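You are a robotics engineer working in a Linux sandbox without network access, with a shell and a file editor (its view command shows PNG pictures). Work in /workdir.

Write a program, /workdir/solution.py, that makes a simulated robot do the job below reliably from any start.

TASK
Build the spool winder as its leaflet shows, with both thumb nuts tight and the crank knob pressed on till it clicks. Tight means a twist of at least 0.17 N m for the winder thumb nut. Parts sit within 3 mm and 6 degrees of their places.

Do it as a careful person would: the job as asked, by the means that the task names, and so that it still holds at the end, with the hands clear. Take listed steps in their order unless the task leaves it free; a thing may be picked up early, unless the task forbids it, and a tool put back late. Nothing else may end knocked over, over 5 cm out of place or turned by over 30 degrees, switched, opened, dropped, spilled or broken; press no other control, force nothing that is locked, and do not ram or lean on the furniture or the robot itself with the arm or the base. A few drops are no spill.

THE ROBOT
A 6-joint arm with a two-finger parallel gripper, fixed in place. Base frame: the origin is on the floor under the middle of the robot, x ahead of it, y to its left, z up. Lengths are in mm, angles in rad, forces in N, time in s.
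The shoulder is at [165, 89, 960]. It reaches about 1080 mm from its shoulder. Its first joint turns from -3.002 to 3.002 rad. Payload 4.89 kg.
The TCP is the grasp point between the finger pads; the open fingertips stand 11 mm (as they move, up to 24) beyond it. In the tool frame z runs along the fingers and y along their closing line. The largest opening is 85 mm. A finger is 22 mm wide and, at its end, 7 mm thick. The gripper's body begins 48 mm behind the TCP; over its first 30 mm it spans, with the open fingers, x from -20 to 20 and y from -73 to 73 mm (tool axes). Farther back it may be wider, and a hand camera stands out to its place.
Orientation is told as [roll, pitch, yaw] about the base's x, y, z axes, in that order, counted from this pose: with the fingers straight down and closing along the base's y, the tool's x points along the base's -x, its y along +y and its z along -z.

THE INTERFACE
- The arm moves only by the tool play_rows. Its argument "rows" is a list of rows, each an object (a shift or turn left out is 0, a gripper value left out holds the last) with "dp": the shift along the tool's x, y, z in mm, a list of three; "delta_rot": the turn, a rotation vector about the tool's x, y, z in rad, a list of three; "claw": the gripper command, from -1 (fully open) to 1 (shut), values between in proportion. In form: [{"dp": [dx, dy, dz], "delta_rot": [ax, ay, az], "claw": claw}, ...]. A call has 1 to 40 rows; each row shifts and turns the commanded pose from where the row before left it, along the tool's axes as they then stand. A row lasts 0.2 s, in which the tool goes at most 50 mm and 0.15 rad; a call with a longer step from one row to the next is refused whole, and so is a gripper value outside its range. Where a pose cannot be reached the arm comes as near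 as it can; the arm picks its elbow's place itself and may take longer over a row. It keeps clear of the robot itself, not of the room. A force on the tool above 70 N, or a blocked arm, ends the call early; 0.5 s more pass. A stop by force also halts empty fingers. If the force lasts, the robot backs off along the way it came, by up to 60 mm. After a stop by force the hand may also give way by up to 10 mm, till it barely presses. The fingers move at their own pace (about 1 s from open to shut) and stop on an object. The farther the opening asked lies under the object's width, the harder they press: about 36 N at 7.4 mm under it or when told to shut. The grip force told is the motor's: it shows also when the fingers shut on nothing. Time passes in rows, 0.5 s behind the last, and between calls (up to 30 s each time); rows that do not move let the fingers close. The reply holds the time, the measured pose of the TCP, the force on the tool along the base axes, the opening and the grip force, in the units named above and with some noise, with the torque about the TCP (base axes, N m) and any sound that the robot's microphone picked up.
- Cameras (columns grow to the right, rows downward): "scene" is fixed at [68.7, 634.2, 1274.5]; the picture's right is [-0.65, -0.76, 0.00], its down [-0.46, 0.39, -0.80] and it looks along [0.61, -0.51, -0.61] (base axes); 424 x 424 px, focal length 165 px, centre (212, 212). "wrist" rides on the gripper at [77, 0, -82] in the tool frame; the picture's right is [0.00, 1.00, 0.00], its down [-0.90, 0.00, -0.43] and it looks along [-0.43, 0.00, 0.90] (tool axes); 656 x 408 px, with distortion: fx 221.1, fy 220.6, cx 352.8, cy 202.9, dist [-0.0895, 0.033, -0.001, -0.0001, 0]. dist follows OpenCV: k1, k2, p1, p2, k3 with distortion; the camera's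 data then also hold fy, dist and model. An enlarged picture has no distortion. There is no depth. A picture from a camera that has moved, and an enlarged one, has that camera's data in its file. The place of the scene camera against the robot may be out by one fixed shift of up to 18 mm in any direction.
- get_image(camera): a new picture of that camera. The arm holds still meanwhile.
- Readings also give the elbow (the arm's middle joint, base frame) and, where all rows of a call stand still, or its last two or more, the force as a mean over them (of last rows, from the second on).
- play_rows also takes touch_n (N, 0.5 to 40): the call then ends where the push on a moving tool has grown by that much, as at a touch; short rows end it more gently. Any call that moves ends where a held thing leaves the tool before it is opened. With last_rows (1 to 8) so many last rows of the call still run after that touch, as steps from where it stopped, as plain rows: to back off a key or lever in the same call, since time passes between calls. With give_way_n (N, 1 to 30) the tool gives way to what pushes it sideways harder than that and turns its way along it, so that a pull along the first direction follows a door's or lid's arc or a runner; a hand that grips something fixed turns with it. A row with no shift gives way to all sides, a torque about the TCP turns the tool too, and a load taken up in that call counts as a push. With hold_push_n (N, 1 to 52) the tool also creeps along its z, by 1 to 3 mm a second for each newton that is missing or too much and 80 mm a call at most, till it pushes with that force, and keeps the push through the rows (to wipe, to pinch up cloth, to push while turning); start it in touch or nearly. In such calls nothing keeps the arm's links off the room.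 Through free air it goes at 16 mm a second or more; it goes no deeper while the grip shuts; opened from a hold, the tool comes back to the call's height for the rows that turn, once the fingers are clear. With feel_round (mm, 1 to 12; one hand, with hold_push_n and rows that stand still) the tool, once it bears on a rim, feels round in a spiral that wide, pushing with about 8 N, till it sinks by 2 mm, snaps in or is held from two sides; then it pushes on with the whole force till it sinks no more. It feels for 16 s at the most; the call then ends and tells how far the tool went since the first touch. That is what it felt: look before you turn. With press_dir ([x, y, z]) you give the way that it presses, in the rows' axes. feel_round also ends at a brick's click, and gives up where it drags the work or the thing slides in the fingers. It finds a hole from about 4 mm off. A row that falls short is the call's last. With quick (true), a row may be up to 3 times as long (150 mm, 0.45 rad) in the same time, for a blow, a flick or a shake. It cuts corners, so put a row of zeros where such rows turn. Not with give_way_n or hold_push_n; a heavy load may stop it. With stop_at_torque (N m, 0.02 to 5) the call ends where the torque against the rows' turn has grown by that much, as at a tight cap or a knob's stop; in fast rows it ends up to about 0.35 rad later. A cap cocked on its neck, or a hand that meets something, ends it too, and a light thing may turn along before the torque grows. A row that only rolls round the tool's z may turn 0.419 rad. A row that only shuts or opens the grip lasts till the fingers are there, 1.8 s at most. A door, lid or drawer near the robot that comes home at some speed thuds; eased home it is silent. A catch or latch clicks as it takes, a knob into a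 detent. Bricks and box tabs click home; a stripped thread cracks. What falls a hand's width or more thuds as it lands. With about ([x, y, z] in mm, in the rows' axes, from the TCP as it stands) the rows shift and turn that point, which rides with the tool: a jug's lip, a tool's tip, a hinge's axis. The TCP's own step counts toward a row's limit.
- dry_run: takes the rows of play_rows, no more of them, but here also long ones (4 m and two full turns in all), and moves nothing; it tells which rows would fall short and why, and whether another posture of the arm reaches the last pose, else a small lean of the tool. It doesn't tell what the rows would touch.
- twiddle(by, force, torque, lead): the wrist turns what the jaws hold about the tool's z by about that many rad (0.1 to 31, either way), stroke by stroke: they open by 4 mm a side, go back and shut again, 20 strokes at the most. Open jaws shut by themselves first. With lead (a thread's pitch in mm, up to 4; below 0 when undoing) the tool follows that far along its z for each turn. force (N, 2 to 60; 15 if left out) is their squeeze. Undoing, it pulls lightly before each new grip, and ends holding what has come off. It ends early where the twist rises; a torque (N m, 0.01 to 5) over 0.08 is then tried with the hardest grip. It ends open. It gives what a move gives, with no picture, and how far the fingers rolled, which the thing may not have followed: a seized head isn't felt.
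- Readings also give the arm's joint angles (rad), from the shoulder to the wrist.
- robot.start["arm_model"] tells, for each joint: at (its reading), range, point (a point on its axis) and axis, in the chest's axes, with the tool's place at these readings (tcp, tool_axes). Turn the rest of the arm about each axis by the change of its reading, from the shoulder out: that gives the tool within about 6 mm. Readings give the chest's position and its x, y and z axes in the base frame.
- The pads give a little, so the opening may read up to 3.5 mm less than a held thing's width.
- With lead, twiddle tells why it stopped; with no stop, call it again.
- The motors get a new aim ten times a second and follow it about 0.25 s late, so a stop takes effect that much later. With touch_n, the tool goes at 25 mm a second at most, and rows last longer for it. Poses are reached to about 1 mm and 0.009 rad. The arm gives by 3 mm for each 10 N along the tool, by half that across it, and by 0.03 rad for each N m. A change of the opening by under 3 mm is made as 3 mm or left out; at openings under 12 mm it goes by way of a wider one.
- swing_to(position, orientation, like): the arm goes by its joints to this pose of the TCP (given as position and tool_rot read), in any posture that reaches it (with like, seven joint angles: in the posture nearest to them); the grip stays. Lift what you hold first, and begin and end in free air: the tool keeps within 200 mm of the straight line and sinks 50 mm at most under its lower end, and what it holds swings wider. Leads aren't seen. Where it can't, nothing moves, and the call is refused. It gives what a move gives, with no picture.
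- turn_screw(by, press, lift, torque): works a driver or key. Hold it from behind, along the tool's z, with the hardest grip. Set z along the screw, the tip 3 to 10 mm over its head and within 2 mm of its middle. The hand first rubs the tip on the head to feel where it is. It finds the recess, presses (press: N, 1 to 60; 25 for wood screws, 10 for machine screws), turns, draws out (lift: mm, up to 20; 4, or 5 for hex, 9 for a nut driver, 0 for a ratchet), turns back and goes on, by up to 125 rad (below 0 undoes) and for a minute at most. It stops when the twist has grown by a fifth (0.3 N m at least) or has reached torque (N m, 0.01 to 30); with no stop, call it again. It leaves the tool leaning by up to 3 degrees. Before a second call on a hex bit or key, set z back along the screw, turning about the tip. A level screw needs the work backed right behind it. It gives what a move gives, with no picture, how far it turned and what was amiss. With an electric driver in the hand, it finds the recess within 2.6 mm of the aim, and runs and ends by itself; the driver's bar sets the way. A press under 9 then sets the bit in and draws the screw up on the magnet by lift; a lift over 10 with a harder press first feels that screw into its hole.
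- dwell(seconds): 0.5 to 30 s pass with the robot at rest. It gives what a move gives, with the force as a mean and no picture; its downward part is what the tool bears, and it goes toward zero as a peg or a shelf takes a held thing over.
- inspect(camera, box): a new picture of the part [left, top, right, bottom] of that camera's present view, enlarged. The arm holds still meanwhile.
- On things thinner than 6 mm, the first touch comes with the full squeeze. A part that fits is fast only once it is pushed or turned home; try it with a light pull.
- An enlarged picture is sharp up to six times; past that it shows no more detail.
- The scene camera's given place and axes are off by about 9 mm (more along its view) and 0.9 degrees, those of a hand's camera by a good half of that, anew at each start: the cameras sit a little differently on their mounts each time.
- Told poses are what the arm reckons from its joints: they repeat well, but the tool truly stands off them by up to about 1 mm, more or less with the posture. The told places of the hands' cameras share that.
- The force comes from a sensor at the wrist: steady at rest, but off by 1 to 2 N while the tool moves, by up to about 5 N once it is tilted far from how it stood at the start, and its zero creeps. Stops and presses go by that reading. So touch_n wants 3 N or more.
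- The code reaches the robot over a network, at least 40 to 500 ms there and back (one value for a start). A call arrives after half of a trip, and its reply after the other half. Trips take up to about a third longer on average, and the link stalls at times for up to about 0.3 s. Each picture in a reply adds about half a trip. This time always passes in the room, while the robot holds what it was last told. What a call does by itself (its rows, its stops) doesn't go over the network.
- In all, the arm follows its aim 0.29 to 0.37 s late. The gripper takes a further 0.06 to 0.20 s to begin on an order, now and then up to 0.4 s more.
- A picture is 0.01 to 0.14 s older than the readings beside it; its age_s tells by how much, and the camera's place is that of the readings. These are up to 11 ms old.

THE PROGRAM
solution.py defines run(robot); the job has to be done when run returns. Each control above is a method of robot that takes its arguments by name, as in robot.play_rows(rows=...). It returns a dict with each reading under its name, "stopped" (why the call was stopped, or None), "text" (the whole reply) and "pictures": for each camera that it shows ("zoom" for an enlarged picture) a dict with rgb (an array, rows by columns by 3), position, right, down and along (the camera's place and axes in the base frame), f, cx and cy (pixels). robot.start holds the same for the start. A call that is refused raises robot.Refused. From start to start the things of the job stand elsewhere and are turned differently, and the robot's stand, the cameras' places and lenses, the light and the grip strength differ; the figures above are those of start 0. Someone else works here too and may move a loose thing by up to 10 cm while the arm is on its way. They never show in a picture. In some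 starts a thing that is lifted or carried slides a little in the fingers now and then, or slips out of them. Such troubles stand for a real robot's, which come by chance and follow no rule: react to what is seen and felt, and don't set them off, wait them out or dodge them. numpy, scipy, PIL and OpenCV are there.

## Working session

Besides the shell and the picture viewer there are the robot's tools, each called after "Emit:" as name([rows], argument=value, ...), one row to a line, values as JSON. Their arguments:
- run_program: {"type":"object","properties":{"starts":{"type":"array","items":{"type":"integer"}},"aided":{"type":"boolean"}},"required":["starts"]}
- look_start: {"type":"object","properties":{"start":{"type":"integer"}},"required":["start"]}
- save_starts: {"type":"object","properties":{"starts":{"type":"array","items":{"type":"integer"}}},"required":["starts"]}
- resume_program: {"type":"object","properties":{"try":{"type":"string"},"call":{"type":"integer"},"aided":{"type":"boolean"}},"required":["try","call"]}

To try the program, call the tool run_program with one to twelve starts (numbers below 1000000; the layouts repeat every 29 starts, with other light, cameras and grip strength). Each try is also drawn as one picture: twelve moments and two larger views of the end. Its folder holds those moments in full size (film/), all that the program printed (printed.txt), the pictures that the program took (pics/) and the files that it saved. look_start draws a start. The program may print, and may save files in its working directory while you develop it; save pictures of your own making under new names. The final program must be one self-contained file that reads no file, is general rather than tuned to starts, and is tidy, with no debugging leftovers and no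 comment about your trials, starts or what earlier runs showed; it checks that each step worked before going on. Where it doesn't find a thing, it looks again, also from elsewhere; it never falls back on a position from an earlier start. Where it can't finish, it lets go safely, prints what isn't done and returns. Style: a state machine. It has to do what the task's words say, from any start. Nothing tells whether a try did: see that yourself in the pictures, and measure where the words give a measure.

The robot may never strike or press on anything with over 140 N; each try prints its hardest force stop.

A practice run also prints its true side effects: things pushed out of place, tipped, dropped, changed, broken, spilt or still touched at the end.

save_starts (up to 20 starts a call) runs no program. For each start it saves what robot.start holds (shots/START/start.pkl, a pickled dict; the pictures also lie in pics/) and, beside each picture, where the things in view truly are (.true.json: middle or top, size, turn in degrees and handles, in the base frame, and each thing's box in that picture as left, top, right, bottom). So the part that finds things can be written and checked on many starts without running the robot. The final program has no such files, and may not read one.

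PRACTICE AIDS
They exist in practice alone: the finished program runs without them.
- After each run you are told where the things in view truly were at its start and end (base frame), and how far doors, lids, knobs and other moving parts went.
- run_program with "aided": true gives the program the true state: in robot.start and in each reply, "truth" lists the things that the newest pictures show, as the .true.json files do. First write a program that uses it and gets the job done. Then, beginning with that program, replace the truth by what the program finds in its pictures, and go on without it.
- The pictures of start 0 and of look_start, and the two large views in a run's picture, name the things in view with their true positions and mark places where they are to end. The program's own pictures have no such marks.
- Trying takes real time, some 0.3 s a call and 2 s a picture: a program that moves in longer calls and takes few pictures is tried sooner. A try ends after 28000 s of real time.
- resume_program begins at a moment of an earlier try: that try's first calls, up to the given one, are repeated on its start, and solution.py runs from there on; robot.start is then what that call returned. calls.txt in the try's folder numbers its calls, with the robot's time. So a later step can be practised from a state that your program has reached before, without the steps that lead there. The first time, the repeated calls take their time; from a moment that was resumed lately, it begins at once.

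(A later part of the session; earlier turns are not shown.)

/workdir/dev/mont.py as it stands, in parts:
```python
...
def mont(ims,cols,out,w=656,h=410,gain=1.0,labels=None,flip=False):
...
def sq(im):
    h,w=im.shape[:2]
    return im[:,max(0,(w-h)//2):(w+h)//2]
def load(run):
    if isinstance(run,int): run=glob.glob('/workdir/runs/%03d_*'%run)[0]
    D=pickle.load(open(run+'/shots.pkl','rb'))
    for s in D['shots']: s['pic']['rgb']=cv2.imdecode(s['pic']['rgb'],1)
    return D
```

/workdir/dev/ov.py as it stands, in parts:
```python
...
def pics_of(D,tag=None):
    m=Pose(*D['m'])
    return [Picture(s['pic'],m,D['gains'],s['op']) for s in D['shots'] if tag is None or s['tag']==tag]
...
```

```bash
cd /workdir && cat dev/p3_kit.py dev/p4_parts.py dev/devlib.py dev/e2.py dev/mk.sh
```

```text
# ----------------------------------------------------------------------------- the kit

AXLE_HOLES = [vec(x, 0.0, 0.0) for x in (-75.95, -18.65, 38.65, 80.95)]
POST_HOLE = vec(-5.95, 58.0, 0.0)
STUDS = [vec(-135.95, 0.0, 0.0), vec(135.95, 0.0, 0.0)]
PLATE_HOLES = np.array(AXLE_HOLES + [POST_HOLE])
BRIDGE_LENGTH, BRIDGE_WIDTH = 300.0, 38.0


def plate_shape():
    shape = Shape()
    for hole in AXLE_HOLES:
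        shape.bore(4.05, 0.0, at=hole[:2])
    return shape.bore(5.05, 0.0, at=POST_HOLE[:2])


def blobs(mask, least=1):
    """The pixel coordinates of each connected region."""
    labels, _ = ndimage.label(mask)
    found = []
    for k, box in enumerate(ndimage.find_objects(labels)):
        rows, columns = np.nonzero(labels[box] == k + 1)
        if len(rows) >= least:
            found.append(np.column_stack([columns + box[1].start, rows + box[0].start]).astype(float))
    return found


def spot_bridge(picture, viewer):
    """The pose of a level teal bar of the bridge's proportions, y pointing away from the viewer."""
    best = None
    for pixels in blobs(likeness(picture.smooth, "teal") > 0.5, 150):
        if picture.rays(pixels)[:, 2].max() > -0.2 or not picture.contains(pixels).all():
            continue
        flat = picture.on_level(pixels, picture.camera.p[2] - 400.0)
        middle, sides, angle = cv2.minAreaRect(flat[:, :2].astype(np.float32))
        misfit = abs(np.log(max(sides) / max(min(sides), 1.0) / 7.3))
        scale = (BRIDGE_LENGTH + 2.0) / max(sides)
        if misfit < 0.3 and 0.4 < scale < 2.0 and (best is None or misfit < best[0]):
            place = picture.camera.p + (vec(*middle, flat[0, 2]) - picture.camera.p) * scale
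            yaw = np.radians(angle) + (np.pi / 2 if sides[1] > sides[0] else 0.0)
            if heading(yaw + np.pi / 2) @ (place - viewer) < 0:
                yaw += np.pi
            best = misfit, Pose(place, turn(UP * yaw))


def spot_plate(picture, level):
    """The kit frame from the pattern of the plate's five holes, which lie near this level."""
    grey = np.log(picture.smooth.mean(2) + 10.0)
    size = 2.6 * picture.f / (picture.camera.p[2] - level)
    dark = cv2.GaussianBlur(grey, (0, 0), 2 * size) - cv2.GaussianBlur(grey, (0, 0), 0.7 * size)
    rows, columns = np.nonzero((dark == ndimage.maximum_filter(dark, int(4 * size))) & (dark > 0.06))
    order = np.argsort(-dark[rows, columns])[:80]
    spots = picture.on_level(np.column_stack([columns, rows])[order], level) @ vec(1, 0, 0).astype(complex)
    spots += 1j * picture.on_level(np.column_stack([columns, rows])[order], level)[:, 1]
    model = PLATE_HOLES[:, 0] + 1j * PLATE_HOLES[:, 1]
    best = None
    for first in spots:
        for last in spots:
            factor = (last - first) / (model[3] - model[0])
            if 0.85 < abs(factor) < 1.15:
                misfit = np.abs((first + factor * (model - model[0]))[:, None] - spots).min(1).max()
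                if misfit < 2.5 and (best is None or misfit < best[0]):
                    origin = first - factor * model[0]
                    place = picture.camera.p + (vec(origin.real, origin.imag, level) - picture.camera.p) / abs(factor)
                    best = misfit, Pose(place, turn(UP * np.angle(factor)))


def plate_holes_in(picture, kit):
    """Where the picture shows the plate's holes, or None."""
    shape = plate_shape()
    guess = search(shape, [kit], grid(span(16, 0.5), span(16, 0.5), [0]), [picture], keep=1)[0]
    fit = refine(shape, guess, [picture], (3, 3, 8, 0.015, 0.015, 0.02), reaches=(3.0, 2.5, 1.5, 0.8, 0.5))
    return picture.project(fit.pose.apply(PLATE_HOLES)) if fit.quality > 0.4 and fit.share > 0.7 else None


def adjust(sightings, kit, level=None):
    """The camera's mounting error and the kit frame that explain all sightings of the plate."""
    def unpack(x):
        place = kit.p + x[6:9] if level is None else vec(*(kit.p + x[6:9])[:2], level)
        return Pose(x[:3], turn(x[3:6])), Pose(place, turn(UP * x[9]) @ kit.R)

    def misses(x):
        mount, frame = unpack(x)
        parts = [x[:3] / 200, x[3:6], x[8:9] / 1000]
        for picture, pixels in sightings:
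            picture.camera = picture.told @ mount
            parts.append((picture.project(frame.apply(PLATE_HOLES)) - pixels).ravel() / picture.scale_at(frame.p))
        return np.concatenate(parts)

    result = least_squares(misses, np.zeros(10), x_scale=[1, 1, 1, .005, .005, .005, 1, 1, 1, .005],
                           loss="soft_l1", f_scale=0.3)
    return (*unpack(result.x), float(np.sqrt(np.mean(result.fun ** 2))))


def white_balance(picture, kit):
    """Channel gains that make the plate neutral and the board of a standard brightness."""
    def median(x, y, z):
        return np.median(sample(picture.smooth, picture.project(kit.apply(grid(x, y, [z])))[None])[0], axis=0)

    plate = median(span(110, 5), 20 + span(12, 4), 0.0)
    wood = median(span(140, 5), -75 + span(12, 4), -16.0)
    gains = plate.mean() / plate * vec(0.965, 0.995, 1.04)
    return gains * 175.0 / (wood * gains).max()


# ----------------------------------------------------------------------------- the parts

def with_square(shape, z):
    return shape.block((-6.2, 6.2), (-6.2, 6.2), (z, z + 12.0)).block((-6.2, 6.2), (-6.2, 6.2), (z + 12.0, z + 15.5), 1.5)


SHAPES = {
    "axle": Shape().turned([(2.8, 0), (4.0, 1.2), (4.0, 52.6), (2.7, 53.8)]),
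    "spacer": Shape("white").turned([(9, 0), (9, 11.7)]).bore(4.2, 0, 11.7),
    "pillar": Shape("black").turned([(8.9, 0), (8.9, 33.7)]).bore(3.3, 0, 33.7),
    "nut": Shape("red").turned([(7, 0), (7, 4), (11.85, 4), (11.85, 14)], rims=(0, 2, 3)).bore(3.6, 0, 14),
    "roller": Shape("pink").turned([(12.9, 0), (12.9, 4.5), (9, 6), (9, 10), (12.9, 11.5), (12.9, 16)], rims=(0, 1, 4, 5)).bore(3.4, 0, 16),
    "knob": Shape("black").turned([(9.65, 0), (9.65, 14.4), (10.75, 25.3), (8.5, 29.8)], rims=(0, 3)).bore(4.9, 0),
    "hub": Shape("white").turned([(13.1, 0), (13.1, 19), (35.9, 19), (35.9, 23), (26, 23), (26, 50.2), (21.9, 61.7)], rims=(0, 2, 3, 4, 6)),
    "post": Shape("purple").turned([(5, 0), (5, 13), (8, 13), (8, 100), (3, 100), (3, 116)], rims=(0, 2, 3, 5)),
    "crank gear": Shape("orange").turned([(35.3, 0), (35.3, 10.5), (10, 10.5), (10, 44.5)]),
    "double gear": Shape("blue").turned([(14.2, 0), (14.2, 12), (32.2, 12), (32.2, 22.5), (9.9, 22.5), (9.9, 32.3)], rims=(0, 2, 3, 4, 5)).bore(4.25, 0, 32.3),
    "idler gear": Shape("yellow").turned([(17.3, 0), (17.3, 10.5), (9.9, 10.5), (9.9, 20.4)]).bore(4.25, 0, 20.4),
    "spindle gear": Shape("green").turned([(17.4, 0), (17.4, 10.4), (10, 10.4), (10, 32.3)]),
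    "crank": Shape("orange").turned([(13, 0), (13, 12)]).turned([(8, 0), (8, 11.3)], at=(36.1, 0), rims=()).block((10, 36), (-8, 8), (0, 11.3)).turned([(4, 11.3), (4, 27), (3, 28)], at=(36.1, 0)).block((-6.5, 6.5), (-6.5, 6.5), (11.9, 12)),
    "stud": Shape().turned([(2.9, 0), (2.9, 57.1), (2.0, 58)], rims=(0, 2)),
}

import pickle, time
class Rec:
    """dev wrapper: records zoom pictures and truth"""
    def __init__(s,robot):
        s.r=robot; s.start=robot.start; s.Refused=robot.Refused; s.shots=[]; s.tag=''; s.truth={}; s.note(robot.start); s.op=85; s.n=0
    def note(s,r):
        if r.get('truth'): s.last_truth=r['truth']
        for t in r.get('truth') or []:
            s.truth[(t['name'],tuple(t['centre']))]=t
    def __getattr__(s,n):
        f=getattr(s.r,n)
        def g(**kw):
            r=f(**kw); s.note(r); s.n+=1
            if 'opening' in r: s.op=r['opening']
            if n=='inspect':
                d=dict(r['pictures']['zoom']); d['rgb']=cv2.imencode('.jpg',d['rgb'],[1,95])[1]
                s.shots.append(dict(tag=s.tag,pic=d,op=s.op,truth=r.get('truth'),call=s.n))
            return r
        return g
    def save(s,**kw):
        pickle.dump(dict(shots=s.shots,truth=list(s.truth.values()),**kw),open('shots.pkl','wb'))
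def show(arm,tag=''):
    l=arm.reply
    ex=[(k,v) for k,v in l.items() if k not in ('stopped', 'text', 'clock', 'position', 'tool_rot', 'force', 'ft_torque', 'opening', 'finger_force', 'joint angles', 'elbow', "joints allow a turn about the tool's z of", 'chest position', 'chest axes', 'truth', 'pictures','mean force') and not k.startswith('stopped')]
    print(tag,l['position'],l['tool_rot'],'F',np.round(arm.force,1),'T',l['ft_torque'],'op',l['opening'],l['finger_force'],'t',l['clock'],(l['stopped'] or '')[:150],ex or '')
def true_board(robot):
    b=[t for t in robot.start['truth'] if t['name']=='gear bridge'][0]
    y=np.radians(b['yaw']); R=turn(UP*y)
    return Pose(vec(*b['centre'][:2],749)+R@vec(2,95.5,0),R),y
def dev_calibrate(rec,arm,eye,touch=True):
    B,y=true_board(rec); fy=y+np.pi/2
    def go(pose):
        st=arm.follow(arm.arc(arm.aim,pose),rest=1)
        if st or norm(arm.pose.p-pose.p)>2: print('short',rec.tag,st,arm.pose.p-pose.p); arm.aim=arm.pose
    rec.tag='plate0'
    go(eye.viewpoint(B.apply([0,-20,14]),fy,0.25,380,0.1)); p=eye.frame(B.apply([[-200,-140,14],[200,-140,14],[-200,130,14],[200,130,14]]))
    kit=spot_plate(p,765); eye.gains=white_balance(p,kit)
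    rec.tag='calib'; sg=[]
    for dy,sl,d,le in ((0,0.6,260,0.35),(-1.3,0.25,200,0),(1.3,0.25,200,0),(0,0.25,200,-0.15),(0,0.35,160,0)):
        go(eye.viewpoint(kit.apply([0,20,0]),fy+dy,sl,d,le)); p=eye.frame(kit.apply([[-100,-22,0],[100,-22,0],[-100,75,0],[100,75,0]]))
        q=plate_holes_in(p,kit)
        if q is not None: sg.append((p,q))
    m,kit,r=adjust(sg,kit); print('cal',len(sg),m.p.round(2),kit.p.round(2),round(r,3))
    if touch:
        P=kit.apply([10,25,0]); R=tool_rotation(fy)
        arm.move(Pose(P+UP*(fingertip(20)+8),R),opening=20)
        arm.move(Pose(P+UP*(fingertip(20)-5),R),step=1.5,touch_n=4)
        z=arm.pose.p[2]-fingertip(20); show(arm,'touch')
        arm.move(Pose(P+UP*120,R),opening=85)
        m,kit,r=adjust(sg,kit,z); print('cal',m.p.round(2),kit.p.round(2),round(r,3))
    eye.mount_error=m
    return B,kit,fy,go
def dev_locate(arm,eye,go,name,P,r,az=None,yaws=(0,),sp=(2,2,1,.03,.03,0),reach=4):
    P=np.array(P,float); sh=SHAPES[name]; az=arm.kin.azimuth(P) if az is None else az; pics=[]
    c=P+UP*sh.vertices[:,2].max()/2
    for dy in (0.8,-0.8):
        go(eye.viewpoint(c,az+dy,0.55,190+r,0.2)); pics.append(eye.close_up(c,r+5))
    g=search(sh,[Pose(P,turn(UP*a)) for a in yaws],grid(span(reach,.5),span(reach,.5),[0]),pics,keep=2)
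    f=max((refine(sh,q,pics,sp) for q in g),key=lambda f:f.quality)
    print('located',name,f.pose.p.round(2),f.pose.axis.round(3),round(f.quality,2))
    return f.pose,pics
def pr(arm,tag):
    show(arm,tag)
    t=arm.reply['text'].split('\n'); ex=[l for l in t if l.split(':')[0] not in ('clock','position','tool_rot','force','ft_torque','opening','finger_force','joint angles','elbow',"joints allow a turn about the tool's z of",'chest position','chest axes','mean force') and not l.startswith('stopped')]
    if ex: print('    ',ex)
def run(robot):
    rec=Rec(robot); arm=Arm(rec); eye=Eye(rec,arm); kin=arm.kin
    B,kit,fy,go=dev_calibrate(rec,arm,eye)
    R=tool_rotation(fy); z0=kit.p[2]-16
    for i,off in enumerate([(0,0),(1.5,0),(0,2.5),(-3,2)]):
        rec.tag='axle%d'%i
        P=B.apply([205+42*i,134,0]); P[2]=z0
        a,_=dev_locate(arm,eye,go,'axle',P,30)
        g=Pose(a.apply([0,0,29])+UP*fingertip(8),R)
        go(g.shifted(UP*70)); arm.set_opening(22); arm.move(g,step=15,rest=1); arm.set_opening(0); pr(arm,'grip')
        held=arm.pose.inverse()@a
        arm.move(g.shifted(UP*25),step=8); pr(arm,'lift'); arm.move(g.shifted(UP*100))
        H=kit.apply(AXLE_HOLES[i]+vec(*off,0))
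        t=Pose(H-R@held.p,R)
        go(t.shifted(UP*80)); arm.move(t.shifted(UP*20),rest=1); p=eye.close_up(H+UP*20,32)
        f=refine(SHAPES['axle'],p.tool@held,[p],(1,1,1,.05,.05,0)); print('inhand',(p.tool.inverse()@f.pose).p.round(2),held.p.round(2),round(f.quality,2))
        arm.move(t.shifted(UP*3),rest=1); pr(arm,'above %s'%(kit.R.T@(arm.pose.apply(held.p)-kit.apply(AXLE_HOLES[i]))).round(2))
        arm.move(t.shifted(UP*-20),step=1.5,touch_n=6); pr(arm,'down %s'%(kit.R.T@(arm.pose.apply(held.p)-kit.apply(AXLE_HOLES[i]))).round(2))
        if arm.pose.apply(held.p)[2]>H[2]-5:
            arm.follow([arm.aim]*4,hold_push_n=10,feel_round=5); pr(arm,'feel %s'%(kit.R.T@(arm.pose.apply(held.p)-kit.apply(AXLE_HOLES[i]))).round(2))
            arm.follow([arm.aim]*2); pr(arm,'still')
            arm.aim=arm.pose
        arm.set_opening(20); pr(arm,'open')
        arm.move(arm.aim.shifted(UP*100)); pr(arm,'up'); arm.aim=arm.pose; arm.set_opening(85)
        a,_=dev_locate(arm,eye,go,'axle',kit.apply(AXLE_HOLES[i])-UP*14,30,sp=(2,2,3,.03,.03,0)); print('top',kit.inverse().apply(a.apply([0,0,54])).round(2))
    rec.save(B=(B.p,B.R),kit=(kit.p,kit.R),m=(eye.mount_error.p,eye.mount_error.R),gains=eye.gains)
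#!/bin/bash
# usage: mk.sh experiment.py
cd /workdir; cat dev/p[0-9]_*.py dev/devlib.py $1 > solution.py; python3 -m py_compile solution.py && echo built
```

```bash
cd /workdir && cat dev/mont.py dev/ov.py dev/g1.py dev/g2.py dev/e1.py; ls tmp; python3 -c "
import json,glob
for s in (0,):
    f=sorted(glob.glob('shots/%d/pics/*.true.json'%s))
    for x in f:
        print(x)
        for t in json.load(open(x)): print(t)
"
```

```text
import cv2,numpy as np,pickle,sys,glob
def mont(ims,cols,out,w=656,h=410,gain=1.0,labels=None,flip=False):
    t=[]
    for i,im in enumerate(ims):
        if flip: im=im[::-1,::-1]
        s=min(w/im.shape[1],h/im.shape[0]); im=cv2.resize(np.ascontiguousarray(im),None,fx=s,fy=s,interpolation=cv2.INTER_AREA if s<1 else cv2.INTER_CUBIC)
        c=np.zeros((h,w,3),np.uint8); c[:im.shape[0],:im.shape[1]]=(im[:h,:w].astype(float)*gain).clip(0,255)
        if labels: cv2.putText(c,str(labels[i]),(4,16),0,0.55,(255,255,0),1,cv2.LINE_AA)
        t.append(c)
    while len(t)%cols: t.append(np.zeros((h,w,3),np.uint8))
    cv2.imwrite(out,np.vstack([np.hstack(t[i:i+cols]) for i in range(0,len(t),cols)])[:,:,::-1])
def lastrun(): return sorted(glob.glob('/workdir/runs/*'),key=lambda s:int(s.split('/')[-1].split('_')[0]))[-1]
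def sq(im):
    h,w=im.shape[:2]
    return im[:,max(0,(w-h)//2):(w+h)//2]
def load(run):
    if isinstance(run,int): run=glob.glob('/workdir/runs/%03d_*'%run)[0]
    D=pickle.load(open(run+'/shots.pkl','rb'))
    for s in D['shots']: s['pic']['rgb']=cv2.imdecode(s['pic']['rgb'],1)
    return D
import sys; sys.path.insert(0,'/workdir/dev')
from mont import *
import time,glob
for _f in sorted(glob.glob('/workdir/dev/p[0-9]_*.py')): exec(compile(open(_f).read(),_f,'exec'))
def pics_of(D,tag=None):
    m=Pose(*D['m'])
    return [Picture(s['pic'],m,D['gains'],s['op']) for s in D['shots'] if tag is None or s['tag']==tag]
def overlay(shape,pose,pic,k=2,blockers=(),crop=True,gain=1.2):
    im=cv2.resize((pic.rgb*gain).clip(0,255).astype(np.uint8),None,fx=k,fy=k,interpolation=cv2.INTER_CUBIC)
    if pose is not None:
      e=Edges(shape,pose,pic,blockers)
      for q,kind in zip(e.pixels,e.kinds):
        cv2.circle(im,tuple(int(v) for v in np.rint(((q+0.5)*k-0.5)*8)),12,[(0,255,0),(0,255,255),(255,255,0)][int(kind)],-1,cv2.LINE_AA,3)
    return sq(im) if crop else im
exec(open('/workdir/dev/ov.py').read())
D=load(10); kit=Pose(*D['kit'])
T={'crank gear':[396,454,749],'double gear':[281,394,749],'idler gear':[438,300,749],'spindle gear':[323,211,749],'crank':[633,-98,749],'hub':[742,-147,749],'nut':[721,-62,749],'roller':[817,-110,749],'spacer':[675,-187,749],'pillar':[795,-40,749],'knob':[917,96,750],'axle':[836,71,749],'post':[925,-18,752],'stud1':kit.apply([-136,0,0]),'stud2':kit.apply([136,0,0])}
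ims=[];F={}
for n in sys.argv[1].split(','):
    P=np.array(T[n],float); sh=SHAPES[n.rstrip('12')]; pics=pics_of(D,n); t=time.time()
    if n=='knob': poses=[Pose(P-heading(a)*15,frame_along(heading(a))) for a in np.arange(24)*np.pi/12]; sp=(2,2,1,.1,.1,.2)
    elif n=='crank': poses=[Pose(P-turn(UP*a)@vec(16,0,0),turn(UP*a)) for a in np.radians([34])]; sp=(2,2,.1,.001,.001,.1)
    else: poses=[Pose(P,np.eye(3))]; sp=(2,2,0,0,0,0)
    g=search(sh,poses,grid(span(4,.5),span(4,.5),[0]),pics,keep=2)
    f=max((refine(sh,x,pics,sp) for x in g),key=lambda f:f.quality)
    print(n,f.pose.p.round(2),kit.inverse().apply(f.pose.p).round(2),f.pose.axis.round(2),round(f.quality,2),round(time.time()-t,2))
    o=[overlay(sh,f.pose,p) for p in pics]; ims+=[o[0],o[1],o[-1]]
mont(ims,6 if len(ims)>9 else 3,'tmp/a.png',*([330,330] if len(ims)>9 else [520,520]),flip=True)
exec(open('/workdir/dev/ov.py').read())
D=load(10); kit=Pose(*D['kit'])
T={'crank gear':[396,454,749],'double gear':[281,394,749],'idler gear':[438,300,749],'spindle gear':[323,211,749],'crank':[633,-98,749],'hub':[742,-147,749],'nut':[721,-62,749],'roller':[817,-110,749],'spacer':[675,-187,749],'pillar':[795,-40,749],'knob':[917,96,750],'axle':[836,71,749],'post':[925,-18,752],'stud1':kit.apply([-136,0,0]),'stud2':kit.apply([136,0,0])}
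M={
'axle':(lambda r,c,h,H:Shape().turned([(r,14),(r,H-h),(c,H)],rims=(1,2)),[4,3,1.2,53.7]),
'spacer':(lambda r,H,b:Shape('white').turned([(r,0),(r,H)]).bore(b,H),[9,12,4.5]),
'pillar':(lambda r,H,b:Shape('black').turned([(r,0),(r,H)]).bore(b,H),[9,34,3.6]),
'nut':(lambda a,h,r,H,b:Shape('red').turned([(a,0),(a,h),(r,h),(r,H)],rims=(0,2,3)).bore(b,H),[7,4,11.6,14,3.5]),
'roller':(lambda r,h,g,k,H,b:Shape('pink').turned([(r,0),(r,h),(g,k),(g,H-k),(r,H-h),(r,H)],rims=(0,1,2,4,5)).bore(b,H),[13,4,9,6,16,3.6]),
'knob':(lambda r,h,R,k,t,H,b:Shape('black').turned([(r,0),(r,h),(R,k),(t,H)],rims=(0,3)).bore(b,0),[9.5,14,10.5,24,8.5,30,4.4]),
'hub':(lambda a,h,R,k,r,j,t,H:Shape('white').turned([(a,0),(a,h),(R,h),(R,k),(r,k),(r,j),(t,H)],rims=(0,2,3,4,6)),[13,14,36,18,26,50,23,62]),
'post':(lambda r,h,p,H,c:Shape('purple').turned([(r,12),(r,h),(p,h),(p,H-1),(c,H)],rims=(1,2,4)),[8,100,3,116,2.2]),
'crank gear':(lambda R,h,r,H:Shape('orange').turned([(R,0),(R,h),(r,h),(r,H)]),[35.2,10,10,46]),
'double gear':(lambda R,h,r,H,b:Shape('blue').turned([(R,12),(R,h),(r,h),(r,H)],rims=(1,2,3)).bore(b,H),[32.2,22,10,33,4.5]),
'idler gear':(lambda R,h,r,H,b:Shape('yellow').turned([(R,0),(R,h),(r,h),(r,H)]).bore(b,H),[17.2,10,10,21,4.5]),
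'spindle gear':(lambda R,h,r,H:Shape('green').turned([(R,0),(R,h),(r,h),(r,H)]),[17.2,10,10,34]),
'crank':(lambda R,h,w,L,p,H,s,k:Shape('orange').turned([(R,0),(R,h)]).turned([(w,0),(w,k)],at=(L,0)).block((10,L),(-w,w),(0,k)).turned([(p,k),(p,H-1),(p-1,H)],at=(L,0)).block((-s,s),(-s,s),(h-.01,h)),[13,12,8,37,4,28,6.8,12]),
'stud':(lambda r,c,H:Shape().turned([(r,0),(r,H-.9),(c,H)],rims=(0,2)),[3,2.2,58]),
}
ims=[]
for n in sys.argv[1].split(','):
    P=np.array(T[n],float); mk,x=M[n.rstrip('12')]; x=np.array(x,float); sh=mk(*x); pics=pics_of(D,n)
    if n=='knob': poses=[Pose(P-heading(a)*15,frame_along(heading(a))) for a in np.arange(24)*np.pi/12]; sp=(2,2,1,.1,.1,.2)
    elif n=='crank': poses=[Pose(P-turn(UP*a)@vec(16,0,0),turn(UP*a)) for a in np.radians([34])]; sp=(2,2,0,0,0,.1)
    else: poses=[Pose(P,np.eye(3))]; sp=(2,2,0,0,0,0) if n not in('axle','post') else (2,2,0,.02,.02,0)
    g=search(sh,poses,grid(span(4,.5),span(4,.5),[0]),pics,keep=2)
    pose=max((refine(sh,q,pics,sp) for q in g),key=lambda f:f.quality).pose
    def score(x,s):
        sh=mk(*x); V=[Edges(sh,pose,p).match(s*1.5) for p in pics]
        return sum((v.weights*np.exp(-(v.offsets/v.scale/s)**2)).sum() for v in V)/sum(len(v.weights) for v in V)
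    for s,rng in ((.7,span(3,.5)),(.5,span(1,.25)),(.3,span(.4,.1))):
        for k in range(len(x)):
            e=np.eye(len(x))[k]; x=x+e*max(rng,key=lambda d:score(x+e*d,s)-1e-4*abs(d))
        pose=refine(mk(*x),pose,pics,sp).pose
    sh=mk(*x)
    print(n,x.round(2).tolist(),kit.inverse().apply(pose.p).round(2),round(judge(sh,pose,pics).quality,2),flush=True)
    o=[overlay(sh,pose,p) for p in pics]; ims+=[o[1],o[-1]]
mont(ims,6,'tmp/%s.png'%sys.argv[2],330,330,flip=True)
def run(robot):
    rec=Rec(robot); arm=Arm(rec); eye=Eye(rec,arm); kin=arm.kin
    B,kit,fy,go=dev_calibrate(rec,arm,eye)
    things=[('crank gear',[396,454,779],52),('double gear',[281,394,765],45),('idler gear',[438,300,759],28),('spindle gear',[323,211,773],34),('crank',[633,-98,763],34),('hub',[742,-147,780],48),
     ('nut',[721,-62,756],16),('roller',[817,-110,757],16),('spacer',[675,-187,755],14),('pillar',[795,-40,766],20),('knob',[917,96,750],20),('axle',[836,71,785],25),('post',[925,-18,815],62),
     ('stud1',kit.apply([-136,0,30]),35),('stud2',kit.apply([136,0,30]),35),('bridgeL',B.apply([-100,-95,20]),55),('bridgeM',B.apply([0,-95,20]),55),('bridgeR',B.apply([100,-95,20]),55),('rack',B.apply([290,134,10]),110)]
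    for n,P,r in things:
        P=np.array(P,float); rec.tag=n; az=kin.azimuth(P)
        for dy,sl,d,le in ((0,0.3,170,0.05),(0.9,0.6,190,0.25),(-0.9,0.6,190,0.25),(0,1.25,260,0.8)):
            if n=='post': d+=60
            pose=eye.viewpoint(P,az+dy,sl,d,le)
            if not kin.allows(pose): print('skip',n,dy,sl); continue
            if sl>1: go(pose.shifted(UP*100))
            go(pose); eye.close_up(P,r)
            if sl>1: go(pose.shifted(UP*100))
        go(Pose(arm.aim.p*vec(1,1,0)+UP*max(arm.aim.p[2],930),arm.aim.R))
    rec.save(B=(B.p,B.R),kit=(kit.p,kit.R),m=(eye.mount_error.p,eye.mount_error.R),gains=eye.gains)
a.png
b.png
o1
o2
scenes.png
scenes2.png
shots/0/pics/000_scene.true.json
time_s
things
shots/0/pics/000_wrist.true.json
time_s
things
```

View /workdir/start0/pics/000_scene.png

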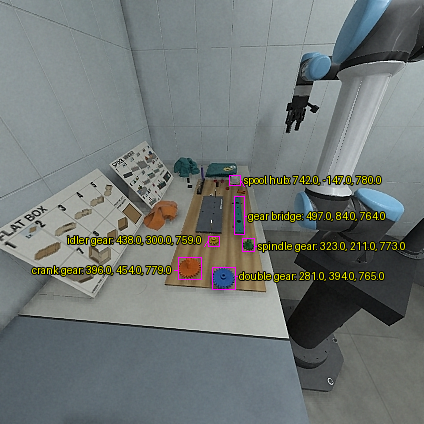

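```bash
cd /workdir && cat > tmp/v1.py <<'E'
exec(open('/workdir/dev/ov.py').read())
D=load(10)
ims=[];lab=[]
for n in ['crank gear','double gear','idler gear','spindle gear']:
    for p in pics_of(D,n):
        ims.append(sq((p.rgb*1.15).clip(0,255).astype(np.uint8))); lab.append(n)
mont(ims,4,'tmp/a.png',400,400,flip=True,labels=lab)
ims=[];lab=[]
for n in ['bridgeL','bridgeM','bridgeR']:
    for p in pics_of(D,n):
        ims.append((p.rgb*1.15).clip(0,255).astype(np.uint8)); lab.append(n)
mont(ims,4,'tmp/b.png',480,300,flip=True,labels=lab)
E
python3 tmp/v1.py
```

```text
(no output)
```

View /workdir/tmp/a.png

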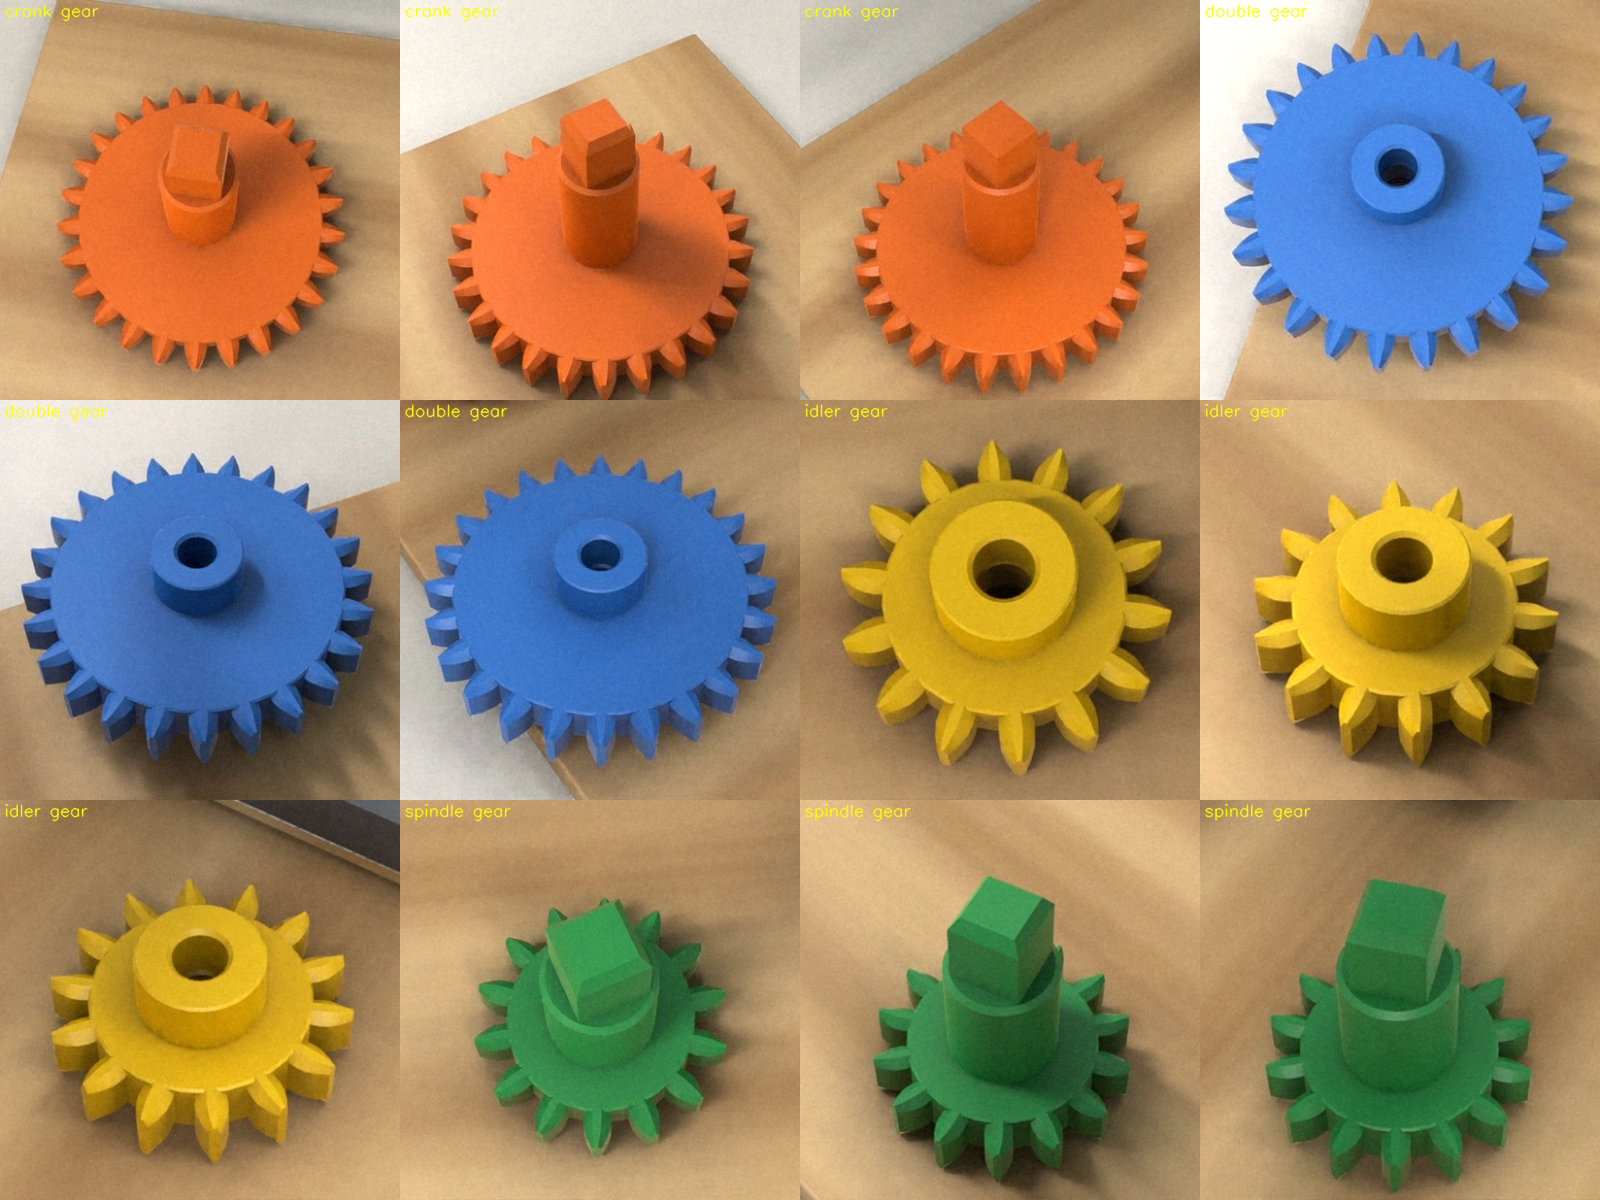

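View /workdir/tmp/b.png

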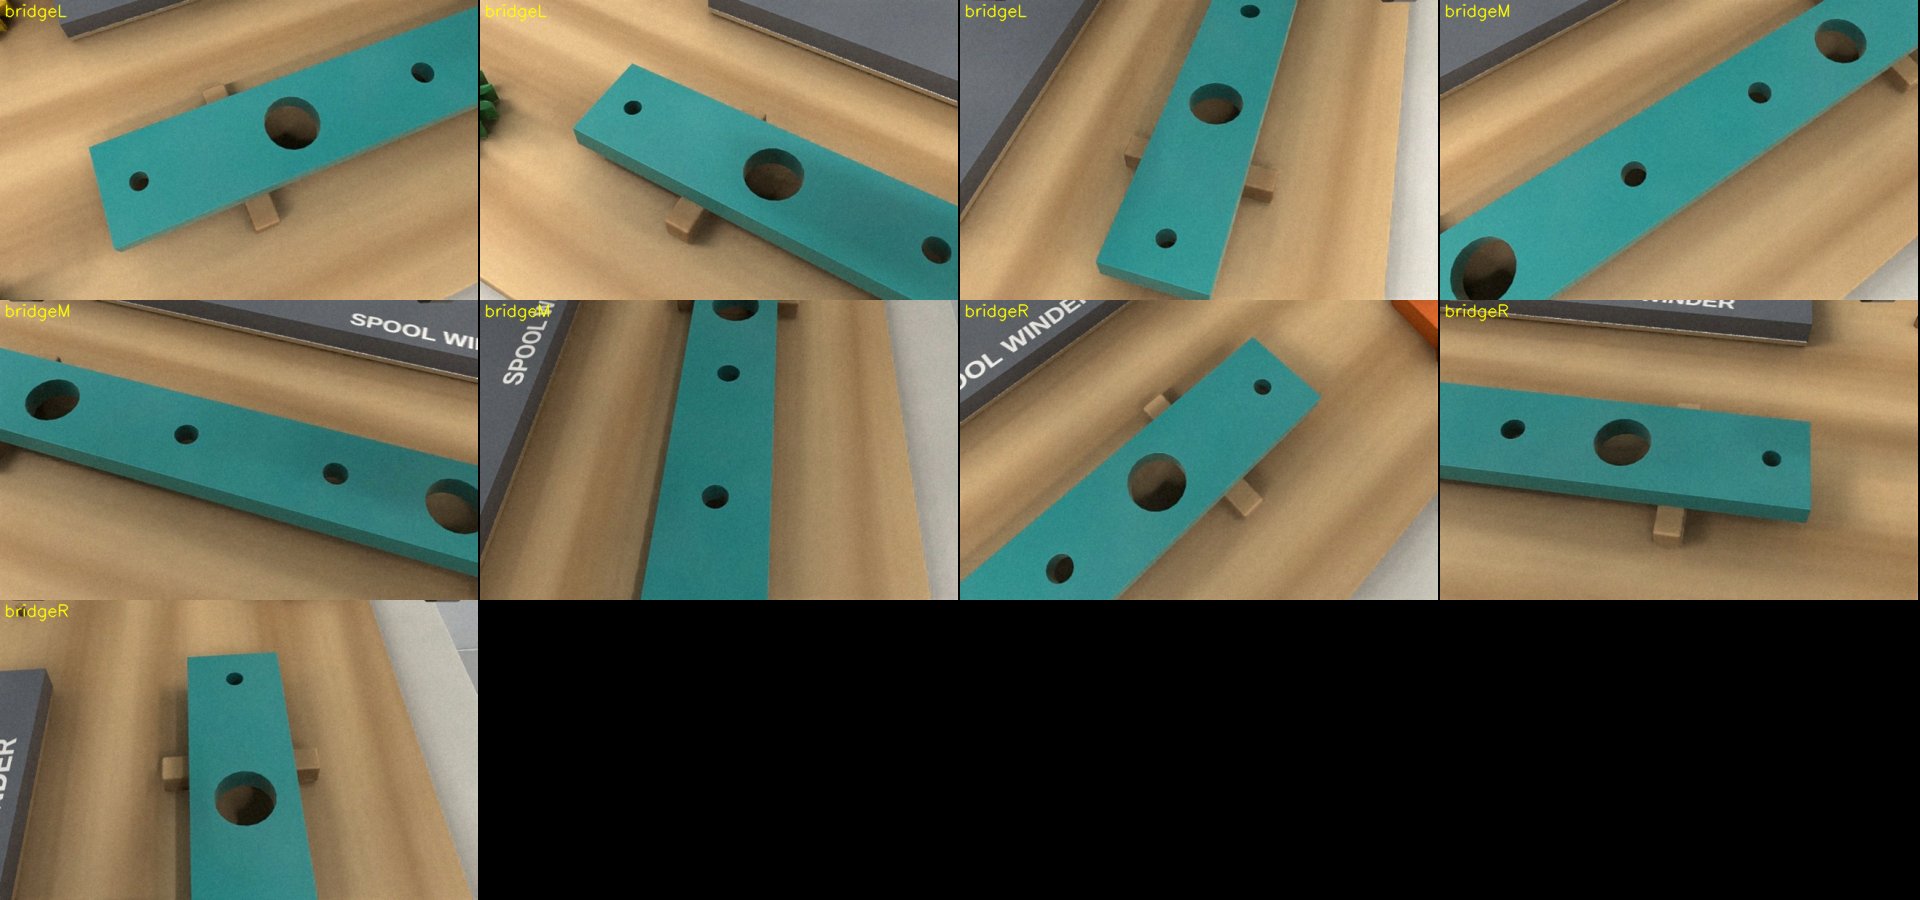

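```bash
cd /workdir && cat > tmp/v1.py <<'E'
exec(open('/workdir/dev/ov.py').read())
D=load(10)
ims=[];lab=[]
for n in ['crank','hub','nut','roller','knob','post','stud1','rack']:
    for p in pics_of(D,n):
        ims.append(sq((p.rgb*1.15).clip(0,255).astype(np.uint8))); lab.append(n)
mont(ims,6,'tmp/a.png',320,320,flip=True,labels=lab)
E
python3 tmp/v1.py
```

```text
(no output)
```

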